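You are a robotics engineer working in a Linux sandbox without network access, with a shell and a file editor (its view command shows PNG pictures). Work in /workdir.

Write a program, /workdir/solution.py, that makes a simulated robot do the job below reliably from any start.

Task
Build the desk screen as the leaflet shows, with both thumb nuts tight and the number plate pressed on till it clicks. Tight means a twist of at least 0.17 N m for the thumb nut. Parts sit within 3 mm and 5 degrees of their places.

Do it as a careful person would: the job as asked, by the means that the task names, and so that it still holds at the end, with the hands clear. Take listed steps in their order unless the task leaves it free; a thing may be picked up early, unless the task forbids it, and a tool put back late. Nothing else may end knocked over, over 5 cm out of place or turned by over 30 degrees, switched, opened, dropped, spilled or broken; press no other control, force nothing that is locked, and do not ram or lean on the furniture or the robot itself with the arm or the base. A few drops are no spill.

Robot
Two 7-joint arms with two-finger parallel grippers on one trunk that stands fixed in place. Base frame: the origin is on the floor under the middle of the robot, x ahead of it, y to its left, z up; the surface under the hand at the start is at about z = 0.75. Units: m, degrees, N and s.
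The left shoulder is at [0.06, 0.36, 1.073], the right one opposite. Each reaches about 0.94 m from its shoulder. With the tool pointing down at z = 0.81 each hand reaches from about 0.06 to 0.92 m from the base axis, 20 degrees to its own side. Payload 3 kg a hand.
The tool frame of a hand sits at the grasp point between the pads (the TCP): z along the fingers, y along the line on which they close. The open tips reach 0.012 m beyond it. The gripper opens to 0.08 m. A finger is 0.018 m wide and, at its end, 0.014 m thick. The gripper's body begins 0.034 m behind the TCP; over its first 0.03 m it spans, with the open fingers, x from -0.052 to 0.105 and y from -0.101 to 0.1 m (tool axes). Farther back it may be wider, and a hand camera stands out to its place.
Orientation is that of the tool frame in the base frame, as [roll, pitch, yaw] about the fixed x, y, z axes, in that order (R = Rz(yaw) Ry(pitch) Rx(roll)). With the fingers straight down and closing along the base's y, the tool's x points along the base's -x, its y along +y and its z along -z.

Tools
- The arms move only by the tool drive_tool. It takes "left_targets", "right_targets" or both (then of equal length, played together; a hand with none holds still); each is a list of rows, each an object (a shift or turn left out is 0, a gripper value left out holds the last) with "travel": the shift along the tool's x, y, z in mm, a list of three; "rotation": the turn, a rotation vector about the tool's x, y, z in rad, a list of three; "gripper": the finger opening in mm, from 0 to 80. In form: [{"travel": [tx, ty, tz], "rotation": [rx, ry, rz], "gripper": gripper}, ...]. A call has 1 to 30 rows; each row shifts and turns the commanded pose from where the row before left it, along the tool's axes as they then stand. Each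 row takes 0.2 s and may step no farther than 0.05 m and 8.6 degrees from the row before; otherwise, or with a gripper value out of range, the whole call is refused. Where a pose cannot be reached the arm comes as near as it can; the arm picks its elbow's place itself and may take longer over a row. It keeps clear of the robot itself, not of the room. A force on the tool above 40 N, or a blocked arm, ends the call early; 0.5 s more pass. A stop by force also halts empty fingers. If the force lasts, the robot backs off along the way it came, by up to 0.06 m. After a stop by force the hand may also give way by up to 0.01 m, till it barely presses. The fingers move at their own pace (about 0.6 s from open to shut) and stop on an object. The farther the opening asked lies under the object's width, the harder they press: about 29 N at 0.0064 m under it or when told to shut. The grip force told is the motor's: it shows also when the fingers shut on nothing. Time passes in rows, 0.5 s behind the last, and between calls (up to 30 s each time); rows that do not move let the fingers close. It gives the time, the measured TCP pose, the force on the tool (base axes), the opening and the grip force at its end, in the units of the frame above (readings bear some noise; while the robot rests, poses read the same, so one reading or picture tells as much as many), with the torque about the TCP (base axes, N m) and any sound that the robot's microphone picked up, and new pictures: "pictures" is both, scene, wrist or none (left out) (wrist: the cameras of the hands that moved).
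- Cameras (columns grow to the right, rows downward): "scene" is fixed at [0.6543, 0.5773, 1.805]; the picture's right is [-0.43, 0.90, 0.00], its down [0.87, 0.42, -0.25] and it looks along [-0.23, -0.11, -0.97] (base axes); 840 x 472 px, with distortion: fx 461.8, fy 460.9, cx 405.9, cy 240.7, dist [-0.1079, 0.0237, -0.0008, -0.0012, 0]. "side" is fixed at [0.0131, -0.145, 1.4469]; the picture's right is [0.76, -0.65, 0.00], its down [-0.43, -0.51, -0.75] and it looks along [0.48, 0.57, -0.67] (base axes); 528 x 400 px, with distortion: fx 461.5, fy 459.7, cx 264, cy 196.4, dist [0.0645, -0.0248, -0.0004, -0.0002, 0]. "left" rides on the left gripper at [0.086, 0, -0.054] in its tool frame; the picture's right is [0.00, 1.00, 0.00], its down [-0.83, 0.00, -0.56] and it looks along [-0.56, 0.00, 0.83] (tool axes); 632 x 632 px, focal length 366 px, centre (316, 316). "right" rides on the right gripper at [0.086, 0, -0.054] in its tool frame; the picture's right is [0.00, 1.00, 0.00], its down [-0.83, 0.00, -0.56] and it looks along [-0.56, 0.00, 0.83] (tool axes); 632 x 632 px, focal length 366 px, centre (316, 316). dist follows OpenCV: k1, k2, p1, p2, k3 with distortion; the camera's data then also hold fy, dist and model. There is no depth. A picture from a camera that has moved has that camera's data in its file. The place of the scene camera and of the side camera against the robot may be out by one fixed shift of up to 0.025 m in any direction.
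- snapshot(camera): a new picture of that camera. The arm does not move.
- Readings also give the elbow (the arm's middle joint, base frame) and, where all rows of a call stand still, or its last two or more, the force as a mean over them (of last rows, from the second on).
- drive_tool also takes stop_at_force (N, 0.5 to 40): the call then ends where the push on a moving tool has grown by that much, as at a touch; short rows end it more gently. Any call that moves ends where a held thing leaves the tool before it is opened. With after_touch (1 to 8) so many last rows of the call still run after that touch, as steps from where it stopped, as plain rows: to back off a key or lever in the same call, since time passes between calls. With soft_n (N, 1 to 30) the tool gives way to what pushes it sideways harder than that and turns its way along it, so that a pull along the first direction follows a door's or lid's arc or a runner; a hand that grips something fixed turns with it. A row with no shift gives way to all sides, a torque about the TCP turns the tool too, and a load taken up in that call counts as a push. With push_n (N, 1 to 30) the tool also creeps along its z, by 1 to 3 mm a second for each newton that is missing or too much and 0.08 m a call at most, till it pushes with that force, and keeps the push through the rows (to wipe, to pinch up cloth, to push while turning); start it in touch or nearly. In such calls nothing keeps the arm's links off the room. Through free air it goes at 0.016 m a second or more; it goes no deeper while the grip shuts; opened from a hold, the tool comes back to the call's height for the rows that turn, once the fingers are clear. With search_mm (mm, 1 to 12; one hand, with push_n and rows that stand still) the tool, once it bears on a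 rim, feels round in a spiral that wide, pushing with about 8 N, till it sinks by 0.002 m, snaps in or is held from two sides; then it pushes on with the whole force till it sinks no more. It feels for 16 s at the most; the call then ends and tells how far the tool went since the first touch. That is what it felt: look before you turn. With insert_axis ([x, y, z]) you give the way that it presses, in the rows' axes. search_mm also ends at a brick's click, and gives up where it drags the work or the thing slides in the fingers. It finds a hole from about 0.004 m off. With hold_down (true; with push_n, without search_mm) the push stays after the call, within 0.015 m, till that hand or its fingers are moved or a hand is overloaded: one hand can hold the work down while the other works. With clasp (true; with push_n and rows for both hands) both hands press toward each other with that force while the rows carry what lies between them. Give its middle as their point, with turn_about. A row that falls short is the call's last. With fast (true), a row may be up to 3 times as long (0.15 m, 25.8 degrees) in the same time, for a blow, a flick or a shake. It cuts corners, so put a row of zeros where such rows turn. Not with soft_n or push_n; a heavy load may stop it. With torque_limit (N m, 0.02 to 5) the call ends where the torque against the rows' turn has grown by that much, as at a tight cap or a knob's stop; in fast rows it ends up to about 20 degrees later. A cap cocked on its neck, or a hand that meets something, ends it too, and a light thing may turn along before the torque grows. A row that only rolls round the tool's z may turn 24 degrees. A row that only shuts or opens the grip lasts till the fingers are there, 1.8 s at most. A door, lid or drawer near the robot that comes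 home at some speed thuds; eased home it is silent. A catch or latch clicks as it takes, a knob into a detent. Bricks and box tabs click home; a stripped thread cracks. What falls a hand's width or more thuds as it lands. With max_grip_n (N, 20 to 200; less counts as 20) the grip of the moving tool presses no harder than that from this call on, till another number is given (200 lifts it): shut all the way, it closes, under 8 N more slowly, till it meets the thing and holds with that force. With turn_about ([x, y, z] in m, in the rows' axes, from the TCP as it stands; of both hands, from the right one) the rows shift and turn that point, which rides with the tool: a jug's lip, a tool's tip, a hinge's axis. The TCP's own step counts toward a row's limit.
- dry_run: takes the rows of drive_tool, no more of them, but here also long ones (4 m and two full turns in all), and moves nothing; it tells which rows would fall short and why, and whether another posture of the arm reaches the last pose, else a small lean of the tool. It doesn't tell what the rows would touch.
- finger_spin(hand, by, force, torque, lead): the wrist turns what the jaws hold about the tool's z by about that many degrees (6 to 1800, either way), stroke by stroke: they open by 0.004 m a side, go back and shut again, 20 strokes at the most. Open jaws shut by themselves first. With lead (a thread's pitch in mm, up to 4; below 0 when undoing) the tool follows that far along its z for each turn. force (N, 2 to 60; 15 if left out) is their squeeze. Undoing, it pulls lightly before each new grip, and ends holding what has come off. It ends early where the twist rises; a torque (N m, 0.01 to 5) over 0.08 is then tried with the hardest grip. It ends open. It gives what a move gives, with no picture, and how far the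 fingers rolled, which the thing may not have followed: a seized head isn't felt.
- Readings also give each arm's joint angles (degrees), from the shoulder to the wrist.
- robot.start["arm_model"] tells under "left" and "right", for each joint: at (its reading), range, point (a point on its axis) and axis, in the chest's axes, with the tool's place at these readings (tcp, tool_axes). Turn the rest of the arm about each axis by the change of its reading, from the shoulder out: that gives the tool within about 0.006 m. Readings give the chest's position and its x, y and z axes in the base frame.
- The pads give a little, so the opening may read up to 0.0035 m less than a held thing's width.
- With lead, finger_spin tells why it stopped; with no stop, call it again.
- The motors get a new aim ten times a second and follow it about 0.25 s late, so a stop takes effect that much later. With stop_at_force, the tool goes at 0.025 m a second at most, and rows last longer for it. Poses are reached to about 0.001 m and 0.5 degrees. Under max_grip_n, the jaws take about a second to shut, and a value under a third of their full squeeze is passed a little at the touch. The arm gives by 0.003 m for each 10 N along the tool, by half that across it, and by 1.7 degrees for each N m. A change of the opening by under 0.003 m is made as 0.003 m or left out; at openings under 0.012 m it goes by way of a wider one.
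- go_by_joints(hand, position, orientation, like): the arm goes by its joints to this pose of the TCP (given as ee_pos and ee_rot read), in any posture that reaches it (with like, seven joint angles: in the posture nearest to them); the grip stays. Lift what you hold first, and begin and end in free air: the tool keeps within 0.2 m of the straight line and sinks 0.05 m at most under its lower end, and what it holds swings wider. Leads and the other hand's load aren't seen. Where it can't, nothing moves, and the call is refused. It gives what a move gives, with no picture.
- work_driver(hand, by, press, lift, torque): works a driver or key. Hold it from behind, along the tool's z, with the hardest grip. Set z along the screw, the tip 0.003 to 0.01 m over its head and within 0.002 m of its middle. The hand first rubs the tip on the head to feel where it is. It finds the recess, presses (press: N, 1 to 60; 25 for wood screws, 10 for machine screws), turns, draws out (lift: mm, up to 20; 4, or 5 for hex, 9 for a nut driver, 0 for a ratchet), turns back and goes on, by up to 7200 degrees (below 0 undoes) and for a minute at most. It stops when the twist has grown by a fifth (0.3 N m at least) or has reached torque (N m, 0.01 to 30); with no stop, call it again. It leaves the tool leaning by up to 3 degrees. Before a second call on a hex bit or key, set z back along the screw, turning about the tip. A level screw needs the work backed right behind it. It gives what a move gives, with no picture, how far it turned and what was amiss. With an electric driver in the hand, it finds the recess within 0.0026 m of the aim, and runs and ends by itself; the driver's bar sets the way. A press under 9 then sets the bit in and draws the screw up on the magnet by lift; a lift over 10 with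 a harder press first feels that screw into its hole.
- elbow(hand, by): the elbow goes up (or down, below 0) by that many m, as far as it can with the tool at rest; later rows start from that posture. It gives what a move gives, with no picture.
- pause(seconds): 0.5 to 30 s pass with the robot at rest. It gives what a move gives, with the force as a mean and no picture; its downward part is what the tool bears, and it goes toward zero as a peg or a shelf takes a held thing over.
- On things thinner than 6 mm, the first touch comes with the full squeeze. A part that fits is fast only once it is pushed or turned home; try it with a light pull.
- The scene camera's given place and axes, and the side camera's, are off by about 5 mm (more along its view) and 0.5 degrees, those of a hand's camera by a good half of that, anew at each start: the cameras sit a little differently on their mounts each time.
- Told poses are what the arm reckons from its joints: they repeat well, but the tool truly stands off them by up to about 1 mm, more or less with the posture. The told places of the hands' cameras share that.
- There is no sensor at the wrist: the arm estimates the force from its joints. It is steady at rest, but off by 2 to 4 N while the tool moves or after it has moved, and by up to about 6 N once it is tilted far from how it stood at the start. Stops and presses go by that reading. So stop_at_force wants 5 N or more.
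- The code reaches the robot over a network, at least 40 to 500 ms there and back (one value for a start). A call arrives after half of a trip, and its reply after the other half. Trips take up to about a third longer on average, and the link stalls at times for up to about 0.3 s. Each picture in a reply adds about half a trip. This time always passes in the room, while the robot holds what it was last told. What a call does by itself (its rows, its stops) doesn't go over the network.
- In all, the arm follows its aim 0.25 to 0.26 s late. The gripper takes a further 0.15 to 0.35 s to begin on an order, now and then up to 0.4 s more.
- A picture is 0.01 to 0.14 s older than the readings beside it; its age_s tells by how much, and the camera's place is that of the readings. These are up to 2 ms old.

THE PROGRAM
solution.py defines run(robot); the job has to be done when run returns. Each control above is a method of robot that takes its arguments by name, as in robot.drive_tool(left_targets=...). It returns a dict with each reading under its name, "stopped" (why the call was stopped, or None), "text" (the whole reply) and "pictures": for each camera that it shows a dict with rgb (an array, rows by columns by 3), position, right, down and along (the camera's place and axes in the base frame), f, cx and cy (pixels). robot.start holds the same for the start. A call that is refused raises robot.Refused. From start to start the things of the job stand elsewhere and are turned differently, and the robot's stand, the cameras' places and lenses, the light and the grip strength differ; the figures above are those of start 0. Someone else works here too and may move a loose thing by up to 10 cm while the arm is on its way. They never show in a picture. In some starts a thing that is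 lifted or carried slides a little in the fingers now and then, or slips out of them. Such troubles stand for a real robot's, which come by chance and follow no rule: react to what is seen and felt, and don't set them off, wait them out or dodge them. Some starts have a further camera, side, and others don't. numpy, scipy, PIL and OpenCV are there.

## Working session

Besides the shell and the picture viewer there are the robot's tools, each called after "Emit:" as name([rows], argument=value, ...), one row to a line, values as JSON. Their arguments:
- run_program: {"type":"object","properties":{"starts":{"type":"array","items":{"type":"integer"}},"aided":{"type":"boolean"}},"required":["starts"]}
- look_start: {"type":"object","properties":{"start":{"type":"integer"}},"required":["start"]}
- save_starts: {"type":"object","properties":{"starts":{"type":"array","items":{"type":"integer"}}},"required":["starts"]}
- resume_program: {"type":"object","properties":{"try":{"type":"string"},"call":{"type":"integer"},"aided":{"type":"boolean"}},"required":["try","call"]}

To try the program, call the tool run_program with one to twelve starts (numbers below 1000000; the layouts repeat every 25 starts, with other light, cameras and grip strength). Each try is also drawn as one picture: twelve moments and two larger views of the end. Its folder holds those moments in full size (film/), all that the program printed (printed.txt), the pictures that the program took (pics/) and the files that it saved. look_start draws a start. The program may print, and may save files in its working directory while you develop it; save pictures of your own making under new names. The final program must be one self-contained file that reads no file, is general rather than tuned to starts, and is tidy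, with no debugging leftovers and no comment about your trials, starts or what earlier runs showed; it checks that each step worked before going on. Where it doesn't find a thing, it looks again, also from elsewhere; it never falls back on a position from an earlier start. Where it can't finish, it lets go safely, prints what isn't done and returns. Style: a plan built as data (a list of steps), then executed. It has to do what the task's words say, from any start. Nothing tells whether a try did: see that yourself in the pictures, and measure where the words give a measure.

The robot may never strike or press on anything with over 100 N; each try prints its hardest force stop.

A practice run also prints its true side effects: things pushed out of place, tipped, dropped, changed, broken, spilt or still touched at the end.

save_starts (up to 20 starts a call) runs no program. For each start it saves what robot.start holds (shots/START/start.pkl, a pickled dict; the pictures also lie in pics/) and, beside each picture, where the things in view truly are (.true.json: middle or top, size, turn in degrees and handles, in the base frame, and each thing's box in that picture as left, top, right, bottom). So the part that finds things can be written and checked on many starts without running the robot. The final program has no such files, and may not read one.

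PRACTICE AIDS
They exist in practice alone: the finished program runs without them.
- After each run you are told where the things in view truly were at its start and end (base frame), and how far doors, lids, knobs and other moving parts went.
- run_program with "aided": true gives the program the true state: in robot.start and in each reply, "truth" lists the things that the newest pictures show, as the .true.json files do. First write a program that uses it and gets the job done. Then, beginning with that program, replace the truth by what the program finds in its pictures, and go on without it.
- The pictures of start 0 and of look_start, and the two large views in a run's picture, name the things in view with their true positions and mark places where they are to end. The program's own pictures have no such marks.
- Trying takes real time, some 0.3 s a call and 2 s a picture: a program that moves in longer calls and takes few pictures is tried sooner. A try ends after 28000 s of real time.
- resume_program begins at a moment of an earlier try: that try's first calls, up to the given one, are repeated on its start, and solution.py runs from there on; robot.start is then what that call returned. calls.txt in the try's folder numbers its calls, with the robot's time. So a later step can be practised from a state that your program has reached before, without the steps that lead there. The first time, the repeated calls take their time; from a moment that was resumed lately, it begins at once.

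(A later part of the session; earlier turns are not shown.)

```bash
cd /workdir && cat src/h_jobs.py
```

```text
# ---------------------------------------------------------------- taking and placing

NUDGES = ((0, 0), (0, 0), (1.2, 0), (-1.2, 0), (0, 1.0), (0, -1.0))
TIGHT = 0.28        # N m on a thumb nut, well over the 0.17 that it must have


def fit_grip(cell, view, part, starts, span):
    """Mark and pose of a held part's best fit from those starts (along, down, pitch); staying put is favoured."""
    was, found = part.pose, []
    for along, down, pitch in starts:
        part.pose = was.stepped(vec(along, 0, -down, 0, pitch, 0), was.inv.p)
        mark = locate([view], part, cell.known(), span, axes=())
        found.append((mark - 0.12 * any((along, down, pitch)), part.pose))
    part.pose = was
    return max(found, key=lambda fit: fit[0])


def measure_grip(cell, view, part):
    """Measures how a held part sits between the pads, searching widely if it has slid; tells whether it was seen."""
    span = 4, 0, 4, 0, 2, 0
    mark, pose = fit_grip(cell, view, part, itertools.product([0], range(0, 25, 6), [0]), span)
    if mark < 0.45:
        mark, pose = fit_grip(cell, view, part, itertools.product((-7, 0, 7), range(0, 25, 6), range(-16, 17, 4)), span)
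    if mark > 0.3:
        part.pose = pose
    return mark > 0.3


def slid_by(cell, view, part):
    """How much lower than believed a held part hangs in the fingers."""
    _, pose = fit_grip(cell, view, part, itertools.product([0], range(0, 25, 4), [0]), (1.5, 0, 2, 0, 0, 0))
    return -pose.step_from(part.pose, pivot_of(part))[2]


def sits_badly(cell, view, nut):
    """Measures how a held nut sits; tells whether it has to be taken anew. After that, a small slide is allowed for."""
    was = nut.pose
    slide([view], nut, cell.known(), (0, 0, 6, 0, 0, 0))
    mark, moved = support([view], nut, cell.known(), ()), np.linalg.norm(nut.pose.p - was.p)
    if mark < 0.2 or moved < 1.5:
        nut.pose = was
    return mark < 0.2 or moved > (4.5 if cell.retries else 1.5)


def watch(cell, arm):
    """A picture of the screen by the other hand, with its place corrected by what it shows."""
    view = arm.other.look()
    if not cell.orient(view):
        cell.foot.strayed = True
        raise Trouble('the screen is not where it was')
    return view


def pick(cell, arm, part, grip):
    """Measures a part and closes the fingers on it."""
    yaw, above = heading(part.pose @ grip), part.height - part.grasp + 32
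    if part.shape in (POST, NUT):
        cell.study(arm, [yaw], [(part, [min(part.height, POST_TOP) * EZ])])
    else:
        cell.study(arm, [yaw - 90, yaw + 90], [(part, part.ends(part.height))])
    tool = part.pose @ grip
    if arm.limb_room(tool, [(p.shape, p.pose) for p in cell.standing()]) < 70:
        arm.square_up(tool)
    cell.check(arm.look(tool.raised(above), part.width + 14), part)
    arm.settle(tool.raised(above), np.zeros((1, 3)), 0.5)
    part.strayed = True
    if arm.feel(tool, 8):
        raise Trouble(f'the hand met something over the {part.name}')
    arm.grip(0)
    if not -4 < arm.opening - part.width < 2:
        raise Trouble(f'the {part.name} is not in the fingers')
    part.origin, part.pose = part.pose, Pose(arm.pose.inv(tool.p) * (1, 0, 1)) @ grip.inv
    part.holder, part.strayed, arm.held = arm, False, part


def take(cell, part):
    """Chooses an arm and a place for a part, measures that place and picks the part up."""
    transfer = best_transfer(cell, part)
    arm, place = transfer.arm, transfer.place
    cell.calibrate(arm)
    sights = [(guide, [spot]) for guide, spot in guides_of(cell, part, place)]
    cell.study(arm, [heading(cell.foot.pose @ place @ transfer.grip)], sights)
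    if not part.holder:
        pick(cell, arm, part, transfer.grip)
        lift(cell, arm)
    return arm, place


def lift(cell, arm):
    """Lifts the held part a little; if it slides in the fingers, it is set down again to be taken anew."""
    part, low = arm.held, arm.aim
    arm.feel(low.raised(25), 15, picture=True)
    drop = slid_by(cell, arm.view(), part)
    if drop > 4.5 + cell.retries:
        arm.feel(low.raised(min(drop, 25) - 3))
        let_go(arm)
        part.pose, part.strayed = part.origin, True
        raise Trouble(f'the {part.name} slid in the fingers')
    arm.glide(arm.between(arm.aim, low.raised(45)))


def let_go(arm):
    """Opens the fingers and draws the hand up and off."""
    part = arm.part_with()
    arm.grip(part.width + 14)
    arm.glide(arm.between(arm.aim, arm.aim.raised(part.height - part.grasp + 35), 20))


def put_back(arm):
    """Sets the held part down where it was taken from."""
    part = arm.held
    tool = part.origin @ part.pose.inv
    arm.travel(tool.raised(45))
    arm.settle(tool.raised(24), part.pose(part.ends(0)), 0.5)
    arm.feel(tool.raised(-3))
    let_go(arm)
    part.pose, part.strayed = part.origin, True


def stand_up(cell, lying):
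    """Picks up a part that has toppled; the other hand takes it by one end and rolls it upright between the fingers."""
    part = lying.rolled
    if not lying.holder:
        if part.shape is not PLATE and lying.pose.inv(part.pose.p)[1] < 0:
            lying.pose = lying.pose @ flat(0, 0, 0, 180)    # its underside faces the spot where it came down
        transfer = best_transfer(cell, lying)
        cell.calibrate(transfer.arm)
        pick(cell, transfer.arm, lying, transfer.grip)
        lift(cell, transfer.arm)
    arm, helper = lying.holder, lying.holder.other
    meeting = vec(470, 150 * arm.side, TABLE + 430)
    arm.travel(Pose(meeting, pointing(helper.bearing(meeting) + 180, -50)))
    middle = arm.pose @ Pose(lying.pose((0, 0, lying.height / 2)), turn(EY, 90) @ turn(EZ, 180))
    along = max(lying.ends(0)[1, 0] - 24, 47)
    end, off = middle @ Pose(-along * EZ), middle @ Pose(-(along + 65) * EZ)
    helper.glide(helper.route(off), opening=lying.width + 16)
    try:
        if helper.feel(end, 10):
            raise Trouble(f'the {helper.hand} hand met the {part.name}')
        helper.grip(0)
        if abs(helper.opening - lying.width) > 4:
            raise Trouble(f'the {helper.hand} hand has no hold on the {part.name}')
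        arm.grip(lying.width + 20)
        helper.twist(-90 * np.sign(lying.pose.R[0, 0]), 6)
        part.pose = lying.pose @ Pose((lying.grasp - part.grasp) * EZ)
        arm.glide([arm.aim @ lying.pose @ Pose((lying.height - part.height) / 2 * EZ) @ part.pose.inv])
        cell.parts[part.name], arm.held, part.holder, lying.holder, part.origin = part, part, arm, None, lying.origin
    finally:
        arm.grip(0)
        helper.grip(lying.width + 16)
        helper.follow([helper.aim @ Pose(-back * EZ) for back in (3, 10, 25, 45, 60, 65)])
    helper.glide(helper.between(helper.aim, off))


def regauge(cell, arm, watched):
    """Measures the grip by the watching hand's camera or by the hand's own, which shows of a panel only its height."""
    part = arm.held
    view = watch(cell, arm) if watched else arm.look()
    if watched or part.shape not in PANELS:
        return measure_grip(cell, view, part)
    drop = slid_by(cell, view, part)
    part.pose = part.pose @ Pose(-drop * (drop > 3) * EZ)
    return True


def hover(cell, arm, place, watched):
    """Holds the part over its guides and measures how it sits, and a post's socket too."""
    part = arm.held
    arm.travel(seat_of(cell, part, place).raised(part.entry + (14 if watched else 26)) @ part.pose.inv)
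    seen = watched and part.shape not in PANELS and regauge(cell, arm, False)
    seen = regauge(cell, arm, watched) or seen
    if not seen and cell.retries < 2:
        raise Trouble(f'the {part.name} is not to be seen in the fingers')
    if part.shape is POST:
        cell.measure(arm.last_view, cell.foot, (2, 2, 0, 0, 0, 0.5))


def post_lookout(cell, arm, place):
    """Brings the held part high over its seat and the other hand to where it can watch; tells whether it can."""
    part = arm.held
    arm.travel(seat_of(cell, part, place).raised(part.entry + 40) @ part.pose.inv)
    lookout = cell.lookout(arm.other, part, part.ends(0))
    if lookout:
        arm.other.glide(arm.other.route(lookout), opening=80)
        regauge(cell, arm, True)
    return bool(lookout)


def enter(cell, arm, tool, watched):
    """Feels the held part into its guides; tells whether it went in, and did not catch with one end and tip."""
    part, held = arm.held, arm.held.pose
    arm.settle(tool.raised(part.entry + 4), held(part.ends(0)), 0.5)
    if arm.feel(tool.raised(max(part.entry - 5, 3))):
        return False
    if part.shape is not POST:
        regauge(cell, arm, watched)
    return abs(part.pose.step_from(held)[4]) < 0.6 + 0.2 * cell.retries


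def lower(cell, arm, place, watched=False):
    """Lowers the held part into its guides until it rests on its seat."""
    part = arm.held
    for nudge in NUDGES:
        hover(cell, arm, place, watched)
        seat = seat_of(cell, part, place)
        tool = seat @ flat(*nudge, 0) @ part.pose.inv
        proud = lambda: (arm.pose @ part.pose).p[2] - seat.p[2]
        if enter(cell, arm, tool, watched):
            if not arm.feel(tool.raised(-4)) or proud() > 1.5:
                regauge(cell, arm, watched)
            if proud() < 4:
                return seat
        arm.feel(tool.raised(part.entry + 14), 15)
    raise Trouble(f'the {part.name} does not go in')


def leave_fitted(arm, seat):
    part = arm.held
    part.fitted, part.floor = True, seat.p[2]
    let_go(arm)
    part.pose = seat


def check_height(cell, arm, part, watched):
    """Makes sure, by a picture from the side, that a part stands on its seat."""
    if not watched:
        across = [cell.foot.pose.yaw + 90, cell.foot.pose.yaw - 90]
        arm.travel(cell.vantage(arm, across, part, part.ends(part.height)), opening=80)
    view, seat = watch(cell, arm if watched else arm.other), part.pose
    slide([view], part, cell.known(), (0, 1.5, 2, 0, 0, 0))
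    mark = support([view], part, cell.known(), (2,))
    part.pose = seat
    if mark < 0.3 - 0.04 * cell.retries:
        raise Trouble(f'the {part.name} is not to be seen in its place')


# ---------------------------------------------------------------- the steps

def find_kit(cell, _):
    cell.survey()


def shift_foot(cell, foot):
    """Shifts the foot a little if the arms would lack reach or room."""
    shift = best_foot_shift(cell)
    if shift is None:
        return
    arm = shift.arm
    cell.calibrate(arm)
    pick(cell, arm, foot, shift.grip)
    start, end = arm.aim, shift.place @ foot.pose.inv
    try:
        arm.glide([*arm.between(start, start.raised(10), 3), *arm.between(start.raised(10), end.raised(10), 8)])
    finally:
        if arm.held:
            arm.unload()
            let_go(arm)
        left_at, foot.pose = foot.pose, foot.origin
        cell.move_to(foot, flat(*left_at.p[:2], TABLE, left_at.yaw))
    cell.search(foot)


def stand_post(cell, post):
    if not post.fitted:
        arm, place = take(cell, post)
        leave_fitted(arm, lower(cell, arm, place))
    arm = cell.calibrated_arm(post.pose.p)
    cell.study(arm, [heading(arm.aim)], [(post, [POST_TOP * EZ])])


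def slot_in(cell, part):
    arm, watched = cell.calibrated_arm(cell.foot.pose.p), False
    if not part.fitted:
        arm, place = take(cell, part)
        watched = post_lookout(cell, arm, place)
        leave_fitted(arm, lower(cell, arm, place, watched))
    check_height(cell, arm, part, watched)


def take_level(cell, nut):
    """Takes a nut; one that has strayed may lie aslant, so it is first set down flat in its place on the board."""
    arm, place = take(cell, nut)
    home = cell.base_of(nut).pose(nut.home.p)
    if np.linalg.norm(nut.origin.p - home) < 6:
        return arm, place
    nut.origin = flat(*home, arm.bearing(home) - heading(nut.pose.inv))
    put_back(arm)
    nut.floor, nut.strayed = TABLE + BOARD_TOP, False
    return take(cell, nut)


def height_over_rail(cell, arm):
    """How high the hand stands over the top rail, by a picture."""
    rail = cell.like(TOP_RAIL)[0]
    was = rail.pose
    slide([arm.look()], rail, cell.known(), (0, 1.5, 3, 0, 1.1, 0))
    height, rail.pose = rail.pose.inv(arm.pose.p)[2], was
    return height


def holds_pull(cell, arm):
    """Pulls lightly at the held nut; if it does not come away from the rail, it is set back down."""
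    low, before = arm.aim, height_over_rail(cell, arm)
    arm.feel(low.raised(5), 8)
    if height_over_rail(cell, arm) > before + 2.8:
        return False
    arm.feel(low.raised(-1), 8)
    return True


def thread_takes(cell, arm):
    """Gives the held nut three quarters of a turn; tells whether that drew it down or else made it fast."""
    before = arm.pose.p[2]
    arm.twist(270, push_n=4)
    return before - arm.pose.p[2] > 0.25 or holds_pull(cell, arm)


def start_nut(cell, nut):
    """Sets a nut on its stud and starts the thread without letting go."""
    arm, place = take_level(cell, nut)
    place = wound_back(cell, arm, place)
    for nudge in NUDGES:
        view = arm.look(seat_of(cell, nut, place).raised(30) @ nut.pose.inv)
        if sits_badly(cell, view, nut):
            break
        cell.measure(view, guides_of(cell, nut, place)[0][0], (2, 2, 0, 0, 0, 0.5), sure=0.33)
        seat = seat_of(cell, nut, place)
        tool = seat @ flat(*nudge, 0) @ nut.pose.inv
        arm.settle(tool.raised(nut.entry + 5), nut.pose.p[None], 0.4)
        arm.feel(tool, 5)
        on_stud = 3 < arm.pose.p[2] - tool.p[2] < nut.entry + 0.2 + 0.1 * cell.retries or holds_pull(cell, arm)
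        if on_stud and thread_takes(cell, arm):
            arm.part_with()
            nut.pose, nut.floor, nut.fitted = seat, seat.p[2], True
            return arm
        arm.feel(tool.raised(30), 15)
    put_back(arm)
    raise Trouble(f'the {nut.name} has to be taken anew')


def wound_back(cell, arm, place):
    """A nut's place, turned so that the wrist has most of its range ahead of it."""
    seat = cell.foot.pose @ place
    return place @ flat(0, 0, 0, arm.bearing(seat.p) + 140 - 45 * arm.side - heading(seat @ arm.held.pose.inv))


def reach_nut(cell, nut):
    """Brings open fingers round a nut that is on its stud."""
    arm = cell.calibrated_arm(nut.pose.p)
    tool = Pose((*nut.pose.p[:2], nut.floor + nut.grasp + 2), pointing(arm.bearing(nut.pose.p)))
    arm.travel(tool.raised(40), opening=nut.width + 14)
    if arm.feel(tool, 8):
        raise Trouble(f'the hand met something over the {nut.name}')
    return arm


def screw_on(cell, nut):
    arm = reach_nut(cell, nut) if nut.fitted else start_nut(cell, nut)
    for spin, turns in enumerate((2, 2, 2.5, 1, 1, 1)):
        reply = cell.note(cell.robot.finger_spin(hand=arm.hand, by=360 * turns, force=15, torque=TIGHT, lead=1.0))
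        arm.reckon_anew()
        if reply['stopped'] or spin >= 2:
            arm.grip(0)
            if arm.opening < nut.width - 5:
                nut.pose, nut.floor, nut.fitted, nut.strayed = flat(*nut.pose.p[:2], TABLE), TABLE, False, True
                raise Trouble(f'the {nut.name} came off its stud')
            resisted = 'torque' in (arm.twist(24, 1.5, torque_limit=TIGHT + 0.04) or '')
            arm.grip(nut.width + 14)
            if resisted:
                break
    else:
        raise Trouble(f'the {nut.name} does not get tight')
    arm.glide(arm.between(arm.aim, arm.aim.raised(35), 20))
    cell.study(arm, [heading(arm.aim)], [(nut, [nut.height * EZ])])


def press_on(cell, plate):
    arm, watched = cell.calibrated_arm(cell.foot.pose.p), False
    if not plate.fitted:
        arm, place = take(cell, plate)
        watched = post_lookout(cell, arm, place)
        cell.sounds.clear()
        seat = lower(cell, arm, place, watched)
        for push in (24, 28, 30):
            arm.call([{}] * 14, push_n=push)
            if cell.sounds:
                break
        else:
            raise Trouble(f'the {plate.name} does not click')
        arm.call([{}] * 8, push_n=2)
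        leave_fitted(arm, seat)
    check_height(cell, arm, plate, watched)


def clear_hands(cell, _):
    cell.make_way(None)
```

```bash
cd /workdir && grep -v "locate\|weigh" runs/050_start189914/log.txt | cut -c1-220 | tail -50; ls runs/050_start189914 runs/050_start189914/film | head -150 | tr '\n' ' '
```

```text
[ 157.7 #41] STEP stand the first post in its socket True 1
[ 157.7 #41] TRANSFER second post right 45 place [-150.    0.   12.] grip [  0.   0. 186.] 0
[ 176.5 #46] settle [-0.33  0.03 -0.17]
[ 180.6 #47] feel False miss [ 0.17 -0.47  0.03 -0.11 -0.18  0.19] F [0.4 0.3 1.6] T [-0.13, -0.02, 0.01] q [  5  24  13 106  -7  51  36]
[ 181.8 #48] grip 0 22.0 39.3 [-0.1  0.6  1.4]
[ 184.3 #49] feel False miss [ 0.07  0.23  0.63 -0.11 -0.18  0.19] F [-0.2  0.  -2.7] T [-0.02, -0.21, -0.07] q [  5  22  13 105  -6  54  35]
[ 184.3 #49] slid_by second post 0.9
[ 201.3 #56] settle [ 0.38 -0.15 -0.2   0.38 -0.16 -0.16]
[ 203.3 #57] feel False miss [ 0.19  0.5   0.32 -0.08 -0.09 -0.03] F [-0.1 -0.8  0.2] T [0.11, -0.19, 0.06] q [ 24  -4  34 139   3  44  64]
[ 206.1 #58] TEXT stopped in row 9 (right hand): the force on the tool changed by as much as was asked; the commanded pose now lies on the row's line, as far along as the tool got ('r', array([311.4,  47.4, 949.8]), arra
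[ 206.1 #58] feel True miss [ 0.39  0.5   3.42 -0.18 -0.07 -0.03] F [-0.5  0.2  0.6] T [-0.1, -0.14, -0.05] q [ 24  -2  34 140   0  41  66]
[ 206.1 #58] LOWERED second post [ 0.64  0.   -0.58 -0.16 -0.1  -0.03] [-0.5  0.2  0.6]
[ 207.3 #59] grip 36 36.0 0.1 [-0.4  0.3  0.4]
[ 211.6 #61] STEP stand the second post in its socket True 0
[ 211.6 #61] STEP leave the hands room beside the screen True 0
[ 211.6 #61] TRANSFER pin board left 45 place [ 0.  0. 38.] grip [ 0.  0. 76.] 0
[ 234.0 #66] calibrated left [ 2.35  2.68  1.02  0.23 -0.08 -0.1 ]
[ 259.7 #71] settle [-0.1  -0.33 -0.21]
[ 263.5 #72] feel False miss [-0.6  -0.73 -0.31 -0.17 -0.02 -0.12] F [1.4 1.1 2.8] T [-0.23, 0.14, 0.14] q [ -6   7   4 155  -1  18 -18]
[ 264.7 #73] grip 0 12.1 38.8 [1.8 0.8 3.2]
[ 267.2 #74] feel False miss [-0.7  -0.23 -0.11 -0.17 -0.02 -0.12] F [-1.  -0.9 -2.9] T [-0.16, -0.05, -0.07] q [ -6   2   4 155   0  23 -19]
[ 267.2 #74] slid_by pin board -1.3
[ 270.7 #76] TEXT stopped in row 7 (left hand): the held thing left the tool; the commanded pose is now the measured one ('l', array([ 465.4,  375.1, 1025.9]), array([ 1.4,  1.1, -0.3]))
[ 270.7 #76] TROUBLE Trouble the pin board slipped out of the fingers
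While trying to slide the pin board into the grooves: the pin board slipped out of the fingers
[ 271.8 #77] grip 26.0 26.0 0.0 [1.2 1.  0. ]
[ 275.2 #78] TRANSFER pin board left 45 place [ 0.  0. 38.] grip [ 0.  0. 76.] 0
[ 308.8 #84] settle [-0.22 -0.27  0.23]
[ 312.6 #85] feel False miss [ 0.08 -0.57  0.03  0.14 -0.08  0.  ] F [0.7 1.5 0.7] T [-0.15, 0.12, 0.1] q [  1   4  -2 155   0  21 -17]
[ 313.8 #86] grip 0 11.799999999999999 39.5 [1.  2.9 2.1]
[ 316.3 #87] feel False miss [-0.42 -0.47 -0.67  0.14 -0.08  0.  ] F [ 0.8  0.5 -2.7] T [-0.22, 0.17, 0.04] q [  1  -1  -2 155   0  26 -17]
[ 316.3 #87] slid_by pin board 16.5
[ 318.7 #88] feel False miss [-0.22 -0.37  0.02  0.12 -0.18  0.  ] F [0.5 1.5 1.3] T [-0.3, 0.2, 0.0] q [  1   1  -2 155   0  24 -17]
[ 319.9 #89] grip 26 25.7 0.4 [0.7 1.5 2.7]
[ 321.8 #90] TROUBLE Trouble the pin board slid in the fingers
While trying to slide the pin board into the grooves: the pin board slid in the fingers
[ 344.5 #93] TRANSFER pin board left 45 place [ 0.  0. 38.] grip [ 0.  0. 76.] 0
[ 366.4 #96] TROUBLE Trouble the pin board is not where it was
While trying to slide the pin board into the grooves: the pin board is not where it was
[ 393.2 #100] TRANSFER pin board left 45 place [ 0.  0. 38.] grip [ 0.  0. 76.] 0
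[ 415.7 #103] TROUBLE Trouble the pin board is not where it was
While trying to slide the pin board into the grooves: the pin board is not where it was
[ 445.8 #107] TRANSFER pin board left 45 place [ 0.  0. 38.] grip [ 0.  0. 76.] 0
[ 467.1 #110] TROUBLE Trouble the pin board is not where it was
While trying to slide the pin board into the grooves: the pin board is not where it was
[ 484.5 #113] TRANSFER pin board left 45 place [ 0.  0. 38.] grip [ 0.  0. 76.] 0
[ 510.4 #117] TROUBLE Trouble the pin board is not where it was
While trying to slide the pin board into the grooves: the pin board is not where it was
[ 510.4 #117] STEP slide the pin board into the grooves False 5
Not done: slide the pin board into the grooves; slide the joining rail onto the pin board; slide the frosted pane into the joining rail; lay the top rail over the studs; screw the first thumb nut tight; screw the second 
runs/050_start189914: calls.txt film film.png log.txt pics printed.txt solution.py v001.pkl v001.png v002.pkl v002.png v003.pkl v003.png v004.pkl v004.png v005.pkl v005.png v006.pkl v006.png v007.pkl v007.png v008.pkl v008.png v009.pkl v009.png v010.pkl v010.png v011.pkl v011.png v012.pkl v012.png v013.pkl v013.png v014.pkl v014.png v015.pkl v015.png v016.pkl v016.png v017.pkl v017.png v018.pkl v018.png v019.pkl v019.png v020.pkl v020.png v021.pkl v021.png v022.pkl v022.png v023.pkl v023.png v024.pkl v024.png v025.pkl v025.png v026.pkl v026.png v027.pkl v027.png v028.pkl v028.png v029.pkl v029.png v030.pkl v030.png v031.pkl v031.png v032.pkl v032.png v033.pkl v033.png v034.pkl v034.png v035.pkl v035.png v036.pkl v036.png v037.pkl v037.png v038.pkl v038.png v039.pkl v039.png v040.pkl v040.png v041.pkl v041.png v042.pkl v042.png v043.pkl v043.png v044.pkl v044.png v045.pkl v045.png v046.pkl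 v046.png v047.pkl v047.png v048.pkl v048.png v049.pkl v049.png v050.pkl v050.png v051.pkl v051.png v052.pkl v052.png v053.pkl v053.png v054.pkl v054.png v055.pkl v055.png v056.pkl v056.png v057.pkl v057.png v058.pkl v058.png v059.pkl v059.png v060.pkl v060.png v061.pkl v061.png  runs/050_start189914/film: 00_0s.png 01_29s.png 02_53s.png 03_83s.png 04_117s.png 05_142s.png 06_182s.png 07_219s.png 08_272s.png 09_345s.png 10_416s.png 11_520s.png 
```

```bash
cd /workdir && cat src/f_cell.py src/i_plan.py
```

```text
# ---------------------------------------------------------------- the table and what is on it

class Cell:
    """The robot and what it knows of the table."""

    SURE = 0.45

    def __init__(self, robot):
        self.robot, self.reading = robot, robot.start
        self.parts = new_kit()
        self.arms = {hand: Arm(self, hand) for hand in HANDS}
        self.foot = self.parts['foot']
        self.boards = [self.parts['fittings board'], self.parts['panel stand']]
        self.middle, self.sounds, self.retries = np.zeros(3), [], 0

    def note(self, reply):
        self.reading = reply
        if reply.get('heard'):
            self.sounds.append(reply['heard'])
        return reply

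    def known(self):
        return [p for p in self.parts.values() if p.pose is not None]

    def standing(self):
        return [p for p in self.known() if not p.holder]

    def like(self, shape):
        return [p for p in self.parts.values() if p.shape is shape]

    def carried_by(self, base):
        """The parts that go along when a board or the foot is moved."""
        if base is self.foot:
            return [p for p in self.standing() if p.fitted]
        return [p for p in self.parts.values() if p.board == base.name and not (p.holder or p.fitted or p.strayed)]

    def base_of(self, part):
        return self.foot if part.fitted else self.parts.get(part.board, part)

    def ground(self, point):
        """The height of the board or the table under a point."""
        spot = vec(*point[:2], TABLE + BOARD_TOP / 2)[None]
        return TABLE + BOARD_TOP * any(board.shape.contains(board.pose.inv(spot))[0] for board in self.boards)

    def outside(self, points):
        """How far each point lies outside the area between the shoulders, the boards and the foot."""
        corners = [p[:2] for arm in self.arms.values() for p in (arm.shoulder, arm.parking.p)]
        for base in (self.foot, *self.boards):
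            if base.pose is not None:
                corners += list(base.pose(list(itertools.product(*base.shape.boxes[0])))[:, :2])
        sides = ConvexHull(corners).equations
        return (points[:, :2] @ sides[:, :2].T + sides[:, 2]).max(1)

    def make_way(self, mover):
        """Parks the other arm."""
        for arm in self.arms.values():
            if arm is not mover and np.linalg.norm(arm.aim.p - arm.parking.p) > 30:
                arm.park()

    def nearest_arm(self, point):
        return min(self.arms.values(), key=lambda arm: np.linalg.norm(point[:2] - arm.shoulder[:2]))

    def calibrated_arm(self, point):
        """The arm with a measured camera that reaches a point best."""
        def merit(arm):
            ease = arm.ease(Pose((*point[:2], TABLE + 240), pointing(arm.bearing(point))))
            return min(ease, 20) - 0.01 * np.linalg.norm(arm.aim.p - point)

        return max((arm for arm in self.arms.values() if arm.calibrated), key=merit)

    def overview(self, point, arm=None, yaw=0.0):
        """A picture of the table round a point, from well above."""
        arm = arm or self.nearest_arm(point)
        yaw += arm.bearing(point)
        choices = []
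        for pitch, back in ((20, 120), (10, 160), (0, 200), (0, 260), (-10, 320), (20, 40), (30, 0)):
            R = pointing(yaw, pitch)
            camera = vec(*point[:2], TABLE + 410) - turn(EZ, yaw) @ vec(back, 0, 0)
            choices.append(Pose(camera - R @ CAMERA.p, R))
        return arm.look(max(choices, key=lambda tool: min(arm.ease(tool), 25)), None if arm.held else 80)

    def in_sight(self, arm, tool, part, spots):
        """The share of a part's edges round the least visible of those spots that the camera would see."""
        trial = copy.copy(arm.last_view)
        trial.opening, trial.shift = arm.opening if arm.held else 80, Pose()
        trial.tools = {arm.hand: tool, arm.other.hand: arm.other.aim}
        shown = Outline(trial, part, self.known()).points
        near = lambda points, spot: (np.linalg.norm(points - spot, axis=1) < 30).sum()
        return min(near(shown, spot) / near(part.shape.points, spot) for spot in spots)

    def vantage(self, arm, yaws, part, spots):
        """A tool pose, if possible with one of those headings, that shows spots on a part from near by."""
        middle, half = part.pose(np.mean(spots, 0)), np.linalg.norm(spots[0] - spots[-1]) / 2
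        outward = arm.bearing(middle) + vec(0, 30, -30, 60, -60)
        stances = [*itertools.product((25, 65, 110, 160), (0, 45, -45, 80, -80), yaws, [0]),
                   *itertools.product((65, 160, 230, 300), [0], outward, (0, -20))]
        best = None
        for back, side, yaw, pitch in stances:
            cost = 0.3 * (back + abs(side)) + 40 * (yaw not in yaws) + abs(pitch) / 4
            if best and cost > best[0]:
                continue
            R, camera = pointing(yaw, pitch), vec(-back - 0.7 * half, side, max(130, 0.6 * back) + 0.6 * half)
            tool = Pose(middle + turn(EZ, yaw) @ camera - R @ CAMERA.p, R)
            while arm.room(tool, None if arm.held else 80) < arm.MARGIN + 2 and cost < 200:
                tool, cost = tool.raised(10), cost + 3
            cost += 300 * max(0.0, 0.55 - self.in_sight(arm, tool, part, spots))
            cost += 10 * max(0.0, 12 - arm.ease(tool)) + 2 * max(0.0, arm.overhang(tool) - (0 if arm.held else 50))
            if best is None or cost < best[0]:
                best = cost, tool
        return best[1]

    def lookout(self, arm, part, spots):
        """A tool pose from which an arm's camera sees spots on a part in the other hand from the side, or None."""
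        pose = part.holder.aim @ part.pose
        choices = []
        for yaw, distance, dip in itertools.product(range(0, 360, 12), (280, 340, 410), (20, 35)):
            R = pointing(yaw, dip - 51)
            tool = Pose(pose(np.mean(spots, 0)) - distance * turn(EZ, yaw) @ turn(EY, dip) @ EX - R @ CAMERA.p, R)
            askew = abs(wrap(yaw - pose.yaw - 90, 180))
            cost = 0.2 * distance + 0.025 * askew ** 2 + 0.2 * max(0, abs(arm.swing(tool)) - 60)
            choices.append((cost + 5 * max(0.0, 40 - arm.ease(tool)) + max(0.0, self.outside(tool.p[None])[0]), tool))
        best = None
        for cost, tool in sorted(choices, key=lambda choice: choice[0]):
            if best and cost > best[0]:
                break
            holder = part.holder
            aside = np.cross(unit((holder.aim.p - holder.shoulder) * (1, 1, 0)), tool.p - holder.aim.p)[2] * arm.side
            if aside > 60 and arm.ease(tool) > 5 and arm.room(tool, 80) > 55:
                cost += 300 * max(0.0, 0.5 - self.in_sight(arm, tool, part, spots))
                if best is None or cost < best[0]:
                    best = cost, tool

    def as_one(self, base):
        """A base with all that it carries as a single part, and the other things."""
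        members = [base, *self.carried_by(base)]
        group = Group([(p.shape, base.pose.inv @ p.pose) for p in members])
        return Part(base.name, group, pose=base.pose, floor=base.floor), [p for p in self.known() if p not in members]

    def orient(self, view):
        """Corrects a picture's viewpoint by the screen that it shows; tells whether that is still in its place."""
        screen, others = self.as_one(self.foot)
        screen.lean = 0.2
        mark = locate([view], screen, others, (5, 5, 3, 0, 0, 0.7))
        view.shift = self.foot.pose @ screen.pose.inv
        return mark > self.SURE and np.linalg.norm(screen.pose.p - self.foot.pose.p) < 6

    def lay_out(self, board, pose):
        """Puts a board's parts where they belong on it."""
        board.pose = pose
        for part in self.carried_by(board):
            part.pose, part.floor = pose @ part.home, TABLE + part.home.p[2]

    def weigh_board(self, view, board, guess):
        """Fits a board near a guess and tells how well the picture shows it with its parts."""
        self.lay_out(board, guess)
        whole, others = self.as_one(board)
        for span in ((14, 14, 0, 0, 0, 4), (3, 3, 0, 0, 0, 1)):
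            slide([view], whole, others, span)
        refine([view], [whole], others, (3, 2))
        self.lay_out(board, whole.pose)
        marks = [support([view], board, self.known())] * 2
        for part in self.carried_by(board):
            slide([view], part, self.known(), (2.5, 2.5, 0, 0, 0, 0))
            marks.append(support([view], part, self.known()))
        return np.mean(marks)

    def identify_board(self, view, around, boards):
        """Finds which of the boards, if any, a picture shows near a point."""
        places = wooden_boards([view], around - 320, around + 320)
        places = [p for p in places if np.linalg.norm(p[:2] - around) < 160][:1]
        before = self.state()
        best = 0.6, before
        for (x, y, yaw), board, flip in itertools.product(places, boards, (0, 180)):
            if board.pose is not None and abs(wrap(yaw + flip - board.pose.yaw)) > 90:
                continue
            mark = self.weigh_board(view, board, flat(x, y, TABLE, yaw + flip))
            if mark > best[0]:
                best = mark, self.state()
            self.restore(before)
        self.restore(best[1])
        return best[1] is not before

    def state(self):
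        return {part: (part.pose, part.floor) for part in self.parts.values()}

    @staticmethod
    def restore(state):
        for part, (pose, floor) in state.items():
            part.pose, part.floor = pose, floor

    def identify(self, view, part, floors, around, radius, expected=()):
        """Searches a picture for a part where it is expected, and upright or toppled on those floors near a point."""
        guesses = [(part, pose) for pose in expected]
        for form, floor in itertools.product([part, part.rolled] if part.shape in ROLLABLE else [part], floors):
            places = likely_places(view, form.shape, floor, around, radius)
            guesses += [(form, pose) for pose in places if abs(self.ground(pose.p) - floor) < 1]
        best, found = self.SURE + (0 if part is self.foot else 0.25), None
        for form, guess in guesses:
            trial, others = copy.copy(form), [p for p in self.known() if p.name != part.name]
            if part is self.foot and self.carried_by(part):
                trial, others = self.as_one(part)
            trial.pose, trial.floor = guess, guess.p[2]
            along, favour = (5, 0.2 + 0.03 * self.retries) if guess in expected else (4 + part.shape.ball[1] / 10, 0)
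            mark = locate([view], trial, others, (along, 4, 0, 0, 0, 1.5)) + favour
            rivals = [p for p in others if (p.shape is part.shape if guess in expected else p not in self.boards)]
            if mark > best and all(gap(form.shape, trial.pose, p.shape, p.pose) > 0.5 for p in rivals):
                best, found = mark, (form, trial)
        if found:
            form, trial = found
            self.move_to(form, trial.pose)
            self.parts[part.name], form.floor, form.strayed = form, trial.floor, False
        return bool(found)

    def move_to(self, base, pose):
        """Takes note that a thing stands elsewhere, with all that it carries."""
        if base is self.foot and base.pose is not None:
            pose = pose @ flat(0, 0, 0, 180 * (abs(wrap(pose.yaw - base.pose.yaw)) > 90))
            for part in self.carried_by(base):
                part.pose = pose @ base.pose.inv @ part.pose
        base.pose = pose

    def fixed_views(self, reply):
        return [View(picture) for name, picture in reply['pictures'].items() if name not in HANDS]

    def survey(self):
        """Finds both boards and the foot."""
        views = self.fixed_views(self.reading)
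        for arm in self.arms.values():
            views.append(arm.view())
            calibrate_by_pads(views[-1])
        for arm in self.arms.values():
            arm.glide(arm.between(arm.aim, arm.aim.raised(max(0, TABLE + 340 - arm.aim.p[2]))))
        for sweep in ([], [(520, 600), (520, -300)], [(650, 150), (400, 150), (520, -650)]):
            if sweep:
                self.make_way(None)
                views = self.fixed_views(self.robot.snapshot(camera='scene')) + [self.overview(vec(*p)) for p in sweep]
            for x, y, _ in wooden_boards(views, vec(150, -950), vec(1150, 1150))[:3]:
                missing, spot = [b for b in self.boards if b.pose is None], vec(x, y)
                if missing and all(np.linalg.norm(b.pose.p[:2] - spot) > 180 for b in self.boards if b not in missing):
                    self.identify_board(self.overview(spot), spot, missing)
            if all(board.pose is not None for board in self.boards):
                break
        else:
            raise Trouble('the boards with the parts are not to be seen')
        self.middle = (self.boards[0].pose.p + self.boards[1].pose.p) / 2
        outward = unit(np.cross(self.boards[1].pose.p - self.middle, EZ))
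        for out, yaw in ((0, 0), (120, 0), (-80, 30), (50, -40)):
            spot = self.middle + out * outward
            if self.identify(self.overview(spot, yaw=yaw), self.foot, [TABLE], spot, 200):
                return
        raise Trouble('the foot is not to be seen')

    def calibrate(self, arm):
        """Measures how the camera sits on the hand, from the finger pads and a board seen from three sides."""
        if arm.calibrated:
            return
        board = min(self.boards, key=lambda b: np.linalg.norm(b.pose.p - arm.shoulder))
        parts, views = [board, *self.carried_by(board)], []
        for swing, back in ((-55, 60), (0, 110), (55, 60)):
            choices = []
            for more in (0, 50, 100, 150):
                R = pointing(arm.bearing(board.pose.p) + swing, 10)
                camera = board.pose.p + back * unit(R[:, 0] * (1, 1, 0)) + 320 * EZ
                camera += more * unit((arm.shoulder - camera) * (1, 1, 0))
                choices.append(Pose(camera - R @ CAMERA.p, R))
            views.append(arm.look(max(choices, key=lambda tool: min(arm.ease(tool), 20)), 80))
        pads = Part('pads', pad_outline(arm.opening), pose=Pose(), holder=arm)
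        mount = arm.mount
        for part in parts:
            slide(views, part, self.known(), (3, 3, 0, 0, 0, 0.7))
        refine(views, [*parts, pads], self.known(), (4, 3, 2, 1.5), calibrate=arm)
        arm.calibrated = min(support([view], board, self.known()) for view in views) > self.SURE
        if not arm.calibrated:
            arm.mount, board.strayed = mount, True
            raise Trouble(f'the {board.name} is not where it was')

    def search(self, part):
        """Looks round for a thing that may not be where it was; what has slipped may have fallen into its place."""
        base, around, part = self.base_of(part), part.pose.p, part.rolled if part.toppled else part
        for yaw in (0, 40, -40):
            view = self.overview(base.pose.p if part.fitted else around, yaw=yaw + 15 * (self.retries - 1))
            if base is self.foot:
                found = self.identify(view, base, [TABLE], base.pose.p, 150, [base.upright])
            else:
                found = base in self.boards and self.identify_board(view, base.pose.p[:2], [base])
                if part not in self.boards:
                    home = base.upright @ part.home
                    seats = [self.foot.pose @ place for place in part.places if part.shape is not NUT]
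                    seats = [seat for seat in seats if np.linalg.norm((seat.p - around)[:2]) < 25]
                    found = self.identify(view, part, [TABLE + BOARD_TOP, TABLE], around, 150, [home, *seats])
                    part.fitted = found and part.shape is not PLATE and any(part.floor == seat.p[2] for seat in seats)
            if found:
                part.strayed = False
                return
        raise Trouble(f'the {part.name} is not to be seen')

    def measure(self, view, part, span=(4, 4, 0, 0, 0, 1.5), sure=SURE):
        """Measures a part that should be about where it was."""
        was, upright, best = part.pose, part.upright, (-1.0, None)
        for start in (was, *(upright @ flat(0, 0, z, yaw) for z, yaw in ((0, 0), (1, 1.5), (1, -1.5), (-1, 0)))):
            part.pose = start
            best = max(best, (locate([view], part, self.known(), span), part.pose), key=lambda found: found[0])
            if best[0] > 0.6:
                break
        part.pose = best[1]
        if best[0] < sure - 0.03 * self.retries:
            part.pose, part.strayed = was, True
            raise Trouble(f'the {part.name} is not where it was')

    def check(self, view, part):
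        """Makes sure that a part has not been moved since it was measured."""
        was = part.pose
        mark = locate([view], part, self.known(), (2, 2, 0, 0, 0, 0.5), axes=(1,))
        shift, part.pose = part.pose.step_from(was), was
        if mark < 0.42 - 0.05 * self.retries or abs(shift[1]) > 3:
            part.strayed = True
            raise Trouble(f'the {part.name} is not where it was')

    def study(self, arm, yaws, sights):
        """Measures parts from near by; after trouble, from other sides. sights: parts with the spots that matter."""
        yaws = [yaw + (0, 0, 25, -25, 50, -50)[self.retries % 6] for yaw in yaws]
        for part, spots in sights:
            self.measure(arm.look(self.vantage(arm, yaws, part, spots), None if arm.held else 80), part)


# ---------------------------------------------------------------- the plan

@dataclass(frozen=True)
class Step:
    what: str
    job: object
    part: str = None
    attempts: int = 6


PLAN = [
    Step('find the kit', find_kit, attempts=2),
    Step('bring the foot within reach', shift_foot, 'foot'),
    Step('stand the first post in its socket', stand_post, 'first post'),
    Step('stand the second post in its socket', stand_post, 'second post'),
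    Step('leave the hands room beside the screen', shift_foot, 'foot'),
    Step('slide the pin board into the grooves', slot_in, 'pin board'),
    Step('slide the joining rail onto the pin board', slot_in, 'joining rail'),
    Step('slide the frosted pane into the joining rail', slot_in, 'frosted pane'),
    Step('lay the top rail over the studs', slot_in, 'top rail'),
    Step('screw the first thumb nut tight', screw_on, 'first thumb nut'),
    Step('screw the second thumb nut tight', screw_on, 'second thumb nut'),
    Step('press the number plate on till it clicks', press_on, 'number plate'),
    Step('take the hands clear', clear_hands, attempts=2),
]


def back_off(cell):
    """Brings both hands clear of the work."""
    for arm in cell.arms.values():
        arm.reckon_anew()
        if not arm.held and arm.opening < arm.gape - 3:
            arm.grip(arm.gape)
        arm.rise()


def carry_out(cell, step):
    """Does a step; after trouble it backs off, finds what has strayed, rights what has toppled and tries again."""
    for cell.retries in range(step.attempts):
        try:
            if cell.retries:
                back_off(cell)
                for part in [p for p in cell.standing() if p.strayed]:
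                    cell.search(part)
                for part in [p for p in cell.known() if p.toppled]:
                    stand_up(cell, part)
            step.job(cell, cell.parts.get(step.part))
            return True
        except Exception as trouble:
            print(f'While trying to {step.what}: {trouble}')
    return False


def give_up(cell):
    """Sets down what is held and takes the hands away, as far as that can be done."""
    moves = [partial(back_off, cell), *(partial(put_back, arm) for arm in cell.arms.values() if arm.held),
             partial(cell.make_way, None)]
    for move in moves:
        with suppress(Exception):
            move()


def run(robot):
    cell = Cell(robot)
    for index, step in enumerate(PLAN):
        if not carry_out(cell, step):
            give_up(cell)
            print('Not done:', '; '.join(left.what for left in PLAN[index:-1]) or step.what)
            return
    print('The desk screen is built.')
```

```bash
cd /workdir && cat src/c_kit.py
```

```text
# ---------------------------------------------------------------- the kit (origins at the middle of the underside)

TABLE = 750.0
BOARD_TOP = 22.0
SOCKET_X, SOCKET_FLOOR, BEAM_TOP = 150.0, 12.0, 38.0
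POST_TOP, STUD_TOP, STUD_X, GROOVE_X = 196.0, 215.0, -4.0, 7.0
SOCKET = flat(-SOCKET_X, 0, SOCKET_FLOOR)
BOTH = (-1, 1)

FOOT = Shape([block(359, 90, 0, 7.7), block(276.7, 35.9, 1, 37.1),
              *(block(7.35, 35.9, 1, 37.1, x=s * 165.325) for s in BOTH),
              *(block(337.9, 6.3, 1, 37.1, y=s * 14.8) for s in BOTH),
              *(block(23.3, 6.3, 1, 37.1, x=s * SOCKET_X, y=t * 14.8) for s in BOTH for t in BOTH)])
POST = Shape([block(14.4, 21.7, 0, 195.5, x=-3.65), *(block(10.85, 7.35, 0, 195.5, 5.425, s * 7.175) for s in BOTH)],
             [(STUD_X, 0, 2.85, 195.5, 213.8)], spacing=2.5)
PIN_BOARD = Shape([block(291, 5.6, 0, 99.9), block(273.2, 10.8, 7, 93)])
JOINING_RAIL = Shape([*(block(275.9, 2.6, 0, 19.4, y=s * 5.25) for s in BOTH), block(275.9, 8.5, 6, 14),
                      block(291, 6.1, 6, 14)], spacing=2.5)
PANE = Shape([block(291.2, 5.9, 0, 58.8)], spacing=2.5)
TOP_RAIL = Shape([block(334, 22.4, 0, 10)], rings=[(s * x, 0, 10, r) for s in BOTH for x, r in ((154, 3.1), (30, 1.7))])
NUT = Shape(cylinders=[(0, 0, 12.05, 3.9, 14.7)], rings=[(0, 0, 14.7, 2.9), (0, 0, 3.9, 12.05)])
PLATE = Shape([block(109.3, 5.2, 1, 46.4), block(109.3, 12, 0, 7.1)], spacing=2.5)
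FITTINGS_BOARD = Shape([block(329.7, 160, 0, 21.5)], spacing=6)
PANEL_STAND = Shape([block(320, 160, 0, 21.5)], spacing=6)
SCREEN = Shape([block(334, 24, 0, 233)], spacing=12)
PANELS = (PIN_BOARD, JOINING_RAIL, PANE)
ROLLABLE = (JOINING_RAIL, PANE, TOP_RAIL, PLATE)


@dataclass(eq=False)
class Part:
    """A thing on the table. Its pose is in the base frame, or in the tool frame while an arm holds it."""
    name: str
    shape: Shape
    board: str = None       # the board that it comes on
    home: Pose = None       # its place on that board
    place: Pose = None      # its place on the foot; the same with the foot turned half round will do too
    entry: float = 0.0      # how far over that place it meets what guides it
    grasp: float = 0.0      # height of the TCP over its underside
    width: float = 0.0      # its width between the pads
    lean: float = 0.03      # how far from upright it may stand
    pose: Pose = None
    floor: float = TABLE    # height of its underside while it stands
    origin: Pose = None     # where it was picked up
    holder: object = None
    fitted: bool = False
    strayed: bool = False   # whether it has to be looked for
    toppled: bool = False

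    @cached_property
    def rolled(self):
        """The same part lying on its side; of that one, the upright part again."""
        lying = replace(self, shape=self.shape.on_side, grasp=13.5, width=round(self.height), toppled=True)
        lying.rolled = self
        return lying

    @property
    def height(self):
        return self.shape.points[:, 2].max()

    @property
    def upright(self):
        """Its pose if it stood level on its floor."""
        return flat(*self.pose.p[:2], self.floor, self.pose.yaw)

    @property
    def places(self):
        """The two places on the foot that it may take."""
        return [flat(0, 0, 0, flip) @ self.place for flip in (0, 180)]

    def ends(self, height):
        half = self.shape.points[:, 0].max()
        return np.array([(s * half, 0, height) for s in BOTH])


def new_kit():
    fittings, stand = 'fittings board', 'panel stand'
    stud = flat(STUD_X - SOCKET_X, 0, 218)
    parts = [
        Part('foot', FOOT, grasp=26, width=36),
        Part(fittings, FITTINGS_BOARD),
        Part(stand, PANEL_STAND),
        Part('first post', POST, fittings, flat(30, 45, 4, -90), SOCKET, 26, 186, 22, lean=0.3),
        Part('second post', POST, fittings, flat(110, 45, 4), SOCKET, 26, 186, 22, lean=0.3),
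        Part('pin board', PIN_BOARD, stand, flat(0, 50, 4), flat(0, 0, 38), 170, 76, 12, lean=0.3),
        Part('joining rail', JOINING_RAIL, stand, flat(0, -55, BOARD_TOP), flat(0, 0, 132.5), 70, 15, 13),
        Part('frosted pane', PANE, stand, flat(0, -5, 8), flat(0, 0, 146.5), 62, 35, 6, lean=0.3),
        Part('top rail', TOP_RAIL, fittings, flat(0, -55, BOARD_TOP), flat(0, 0, 208), 18, 13.5, 22),
        Part('first thumb nut', NUT, fittings, flat(70, -8, BOARD_TOP), stud, 8, 16, 24),
        Part('second thumb nut', NUT, fittings, flat(-20, -8, BOARD_TOP), stud, 8, 16, 24),
        Part('number plate', PLATE, fittings, flat(-85, 45, BOARD_TOP), flat(0, 0, 218), 8, 21, 5, lean=0.3),
    ]
    return {part.name: part for part in parts}


# ---------------------------------------------------------------- the hand (tool frame)

DOWN = Pose(R=np.diag([-1.0, 1.0, -1.0]))
CAMERA = Pose((86.3, 0, -54.15), turn(EY, -34.23) @ turn(EZ, 90))


@lru_cache(maxsize=None)
def hand_shape(opening):
    """The room that the gripper and its camera take."""
    fingers = [box for s in BOTH for box in (block(18, 14, -6, 12, y=s * (opening / 2 + 7)),
                                             block(21, 22, -34, -6, y=s * (opening / 2 + 16)))]
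    return Shape([*fingers, block(48, 202, -64, -34), block(86, 120, -64, -36, x=-9),
                  block(86, 204, -200, -64, x=-9), block(75, 44, -100, -36, x=68)], spacing=12)


FOREARM = Shape([block(120, 120, 0, 400)], spacing=30)


@lru_cache(maxsize=None)
def hand_blind(opening):
    """What of the gripper stands in its own camera's view."""
    fingers = [box for s in BOTH for box in (block(19, 16, -8, 12, y=s * (opening / 2 + 7.5)),
                                             block(24, 28, -50, -8, y=s * (opening / 2 + 16)))]
    return Shape([*fingers, block(80, 200, -64, -37, x=-8)], drawn=0)


def pad_outline(opening):
    """The clear edges of the dark finger pads."""
    lines = []
    for s in BOTH:
        y = [s * (opening / 2 + depth) for depth in (1, 2, 7, 8, 9.42, 9.26)]
        lines += [((-8.04, y[0], -5.66), (-8.04, y[2], -5.66)), ((8.71, y[1], 9.65), (8.71, y[3], 9.65)),
                  ((8.71, y[4], -5), (8.71, y[5], 10)), ((-8, y[3], -5.66), (8, y[3], -5.66))]
    return Shape(lines=lines, spacing=1.0)
```

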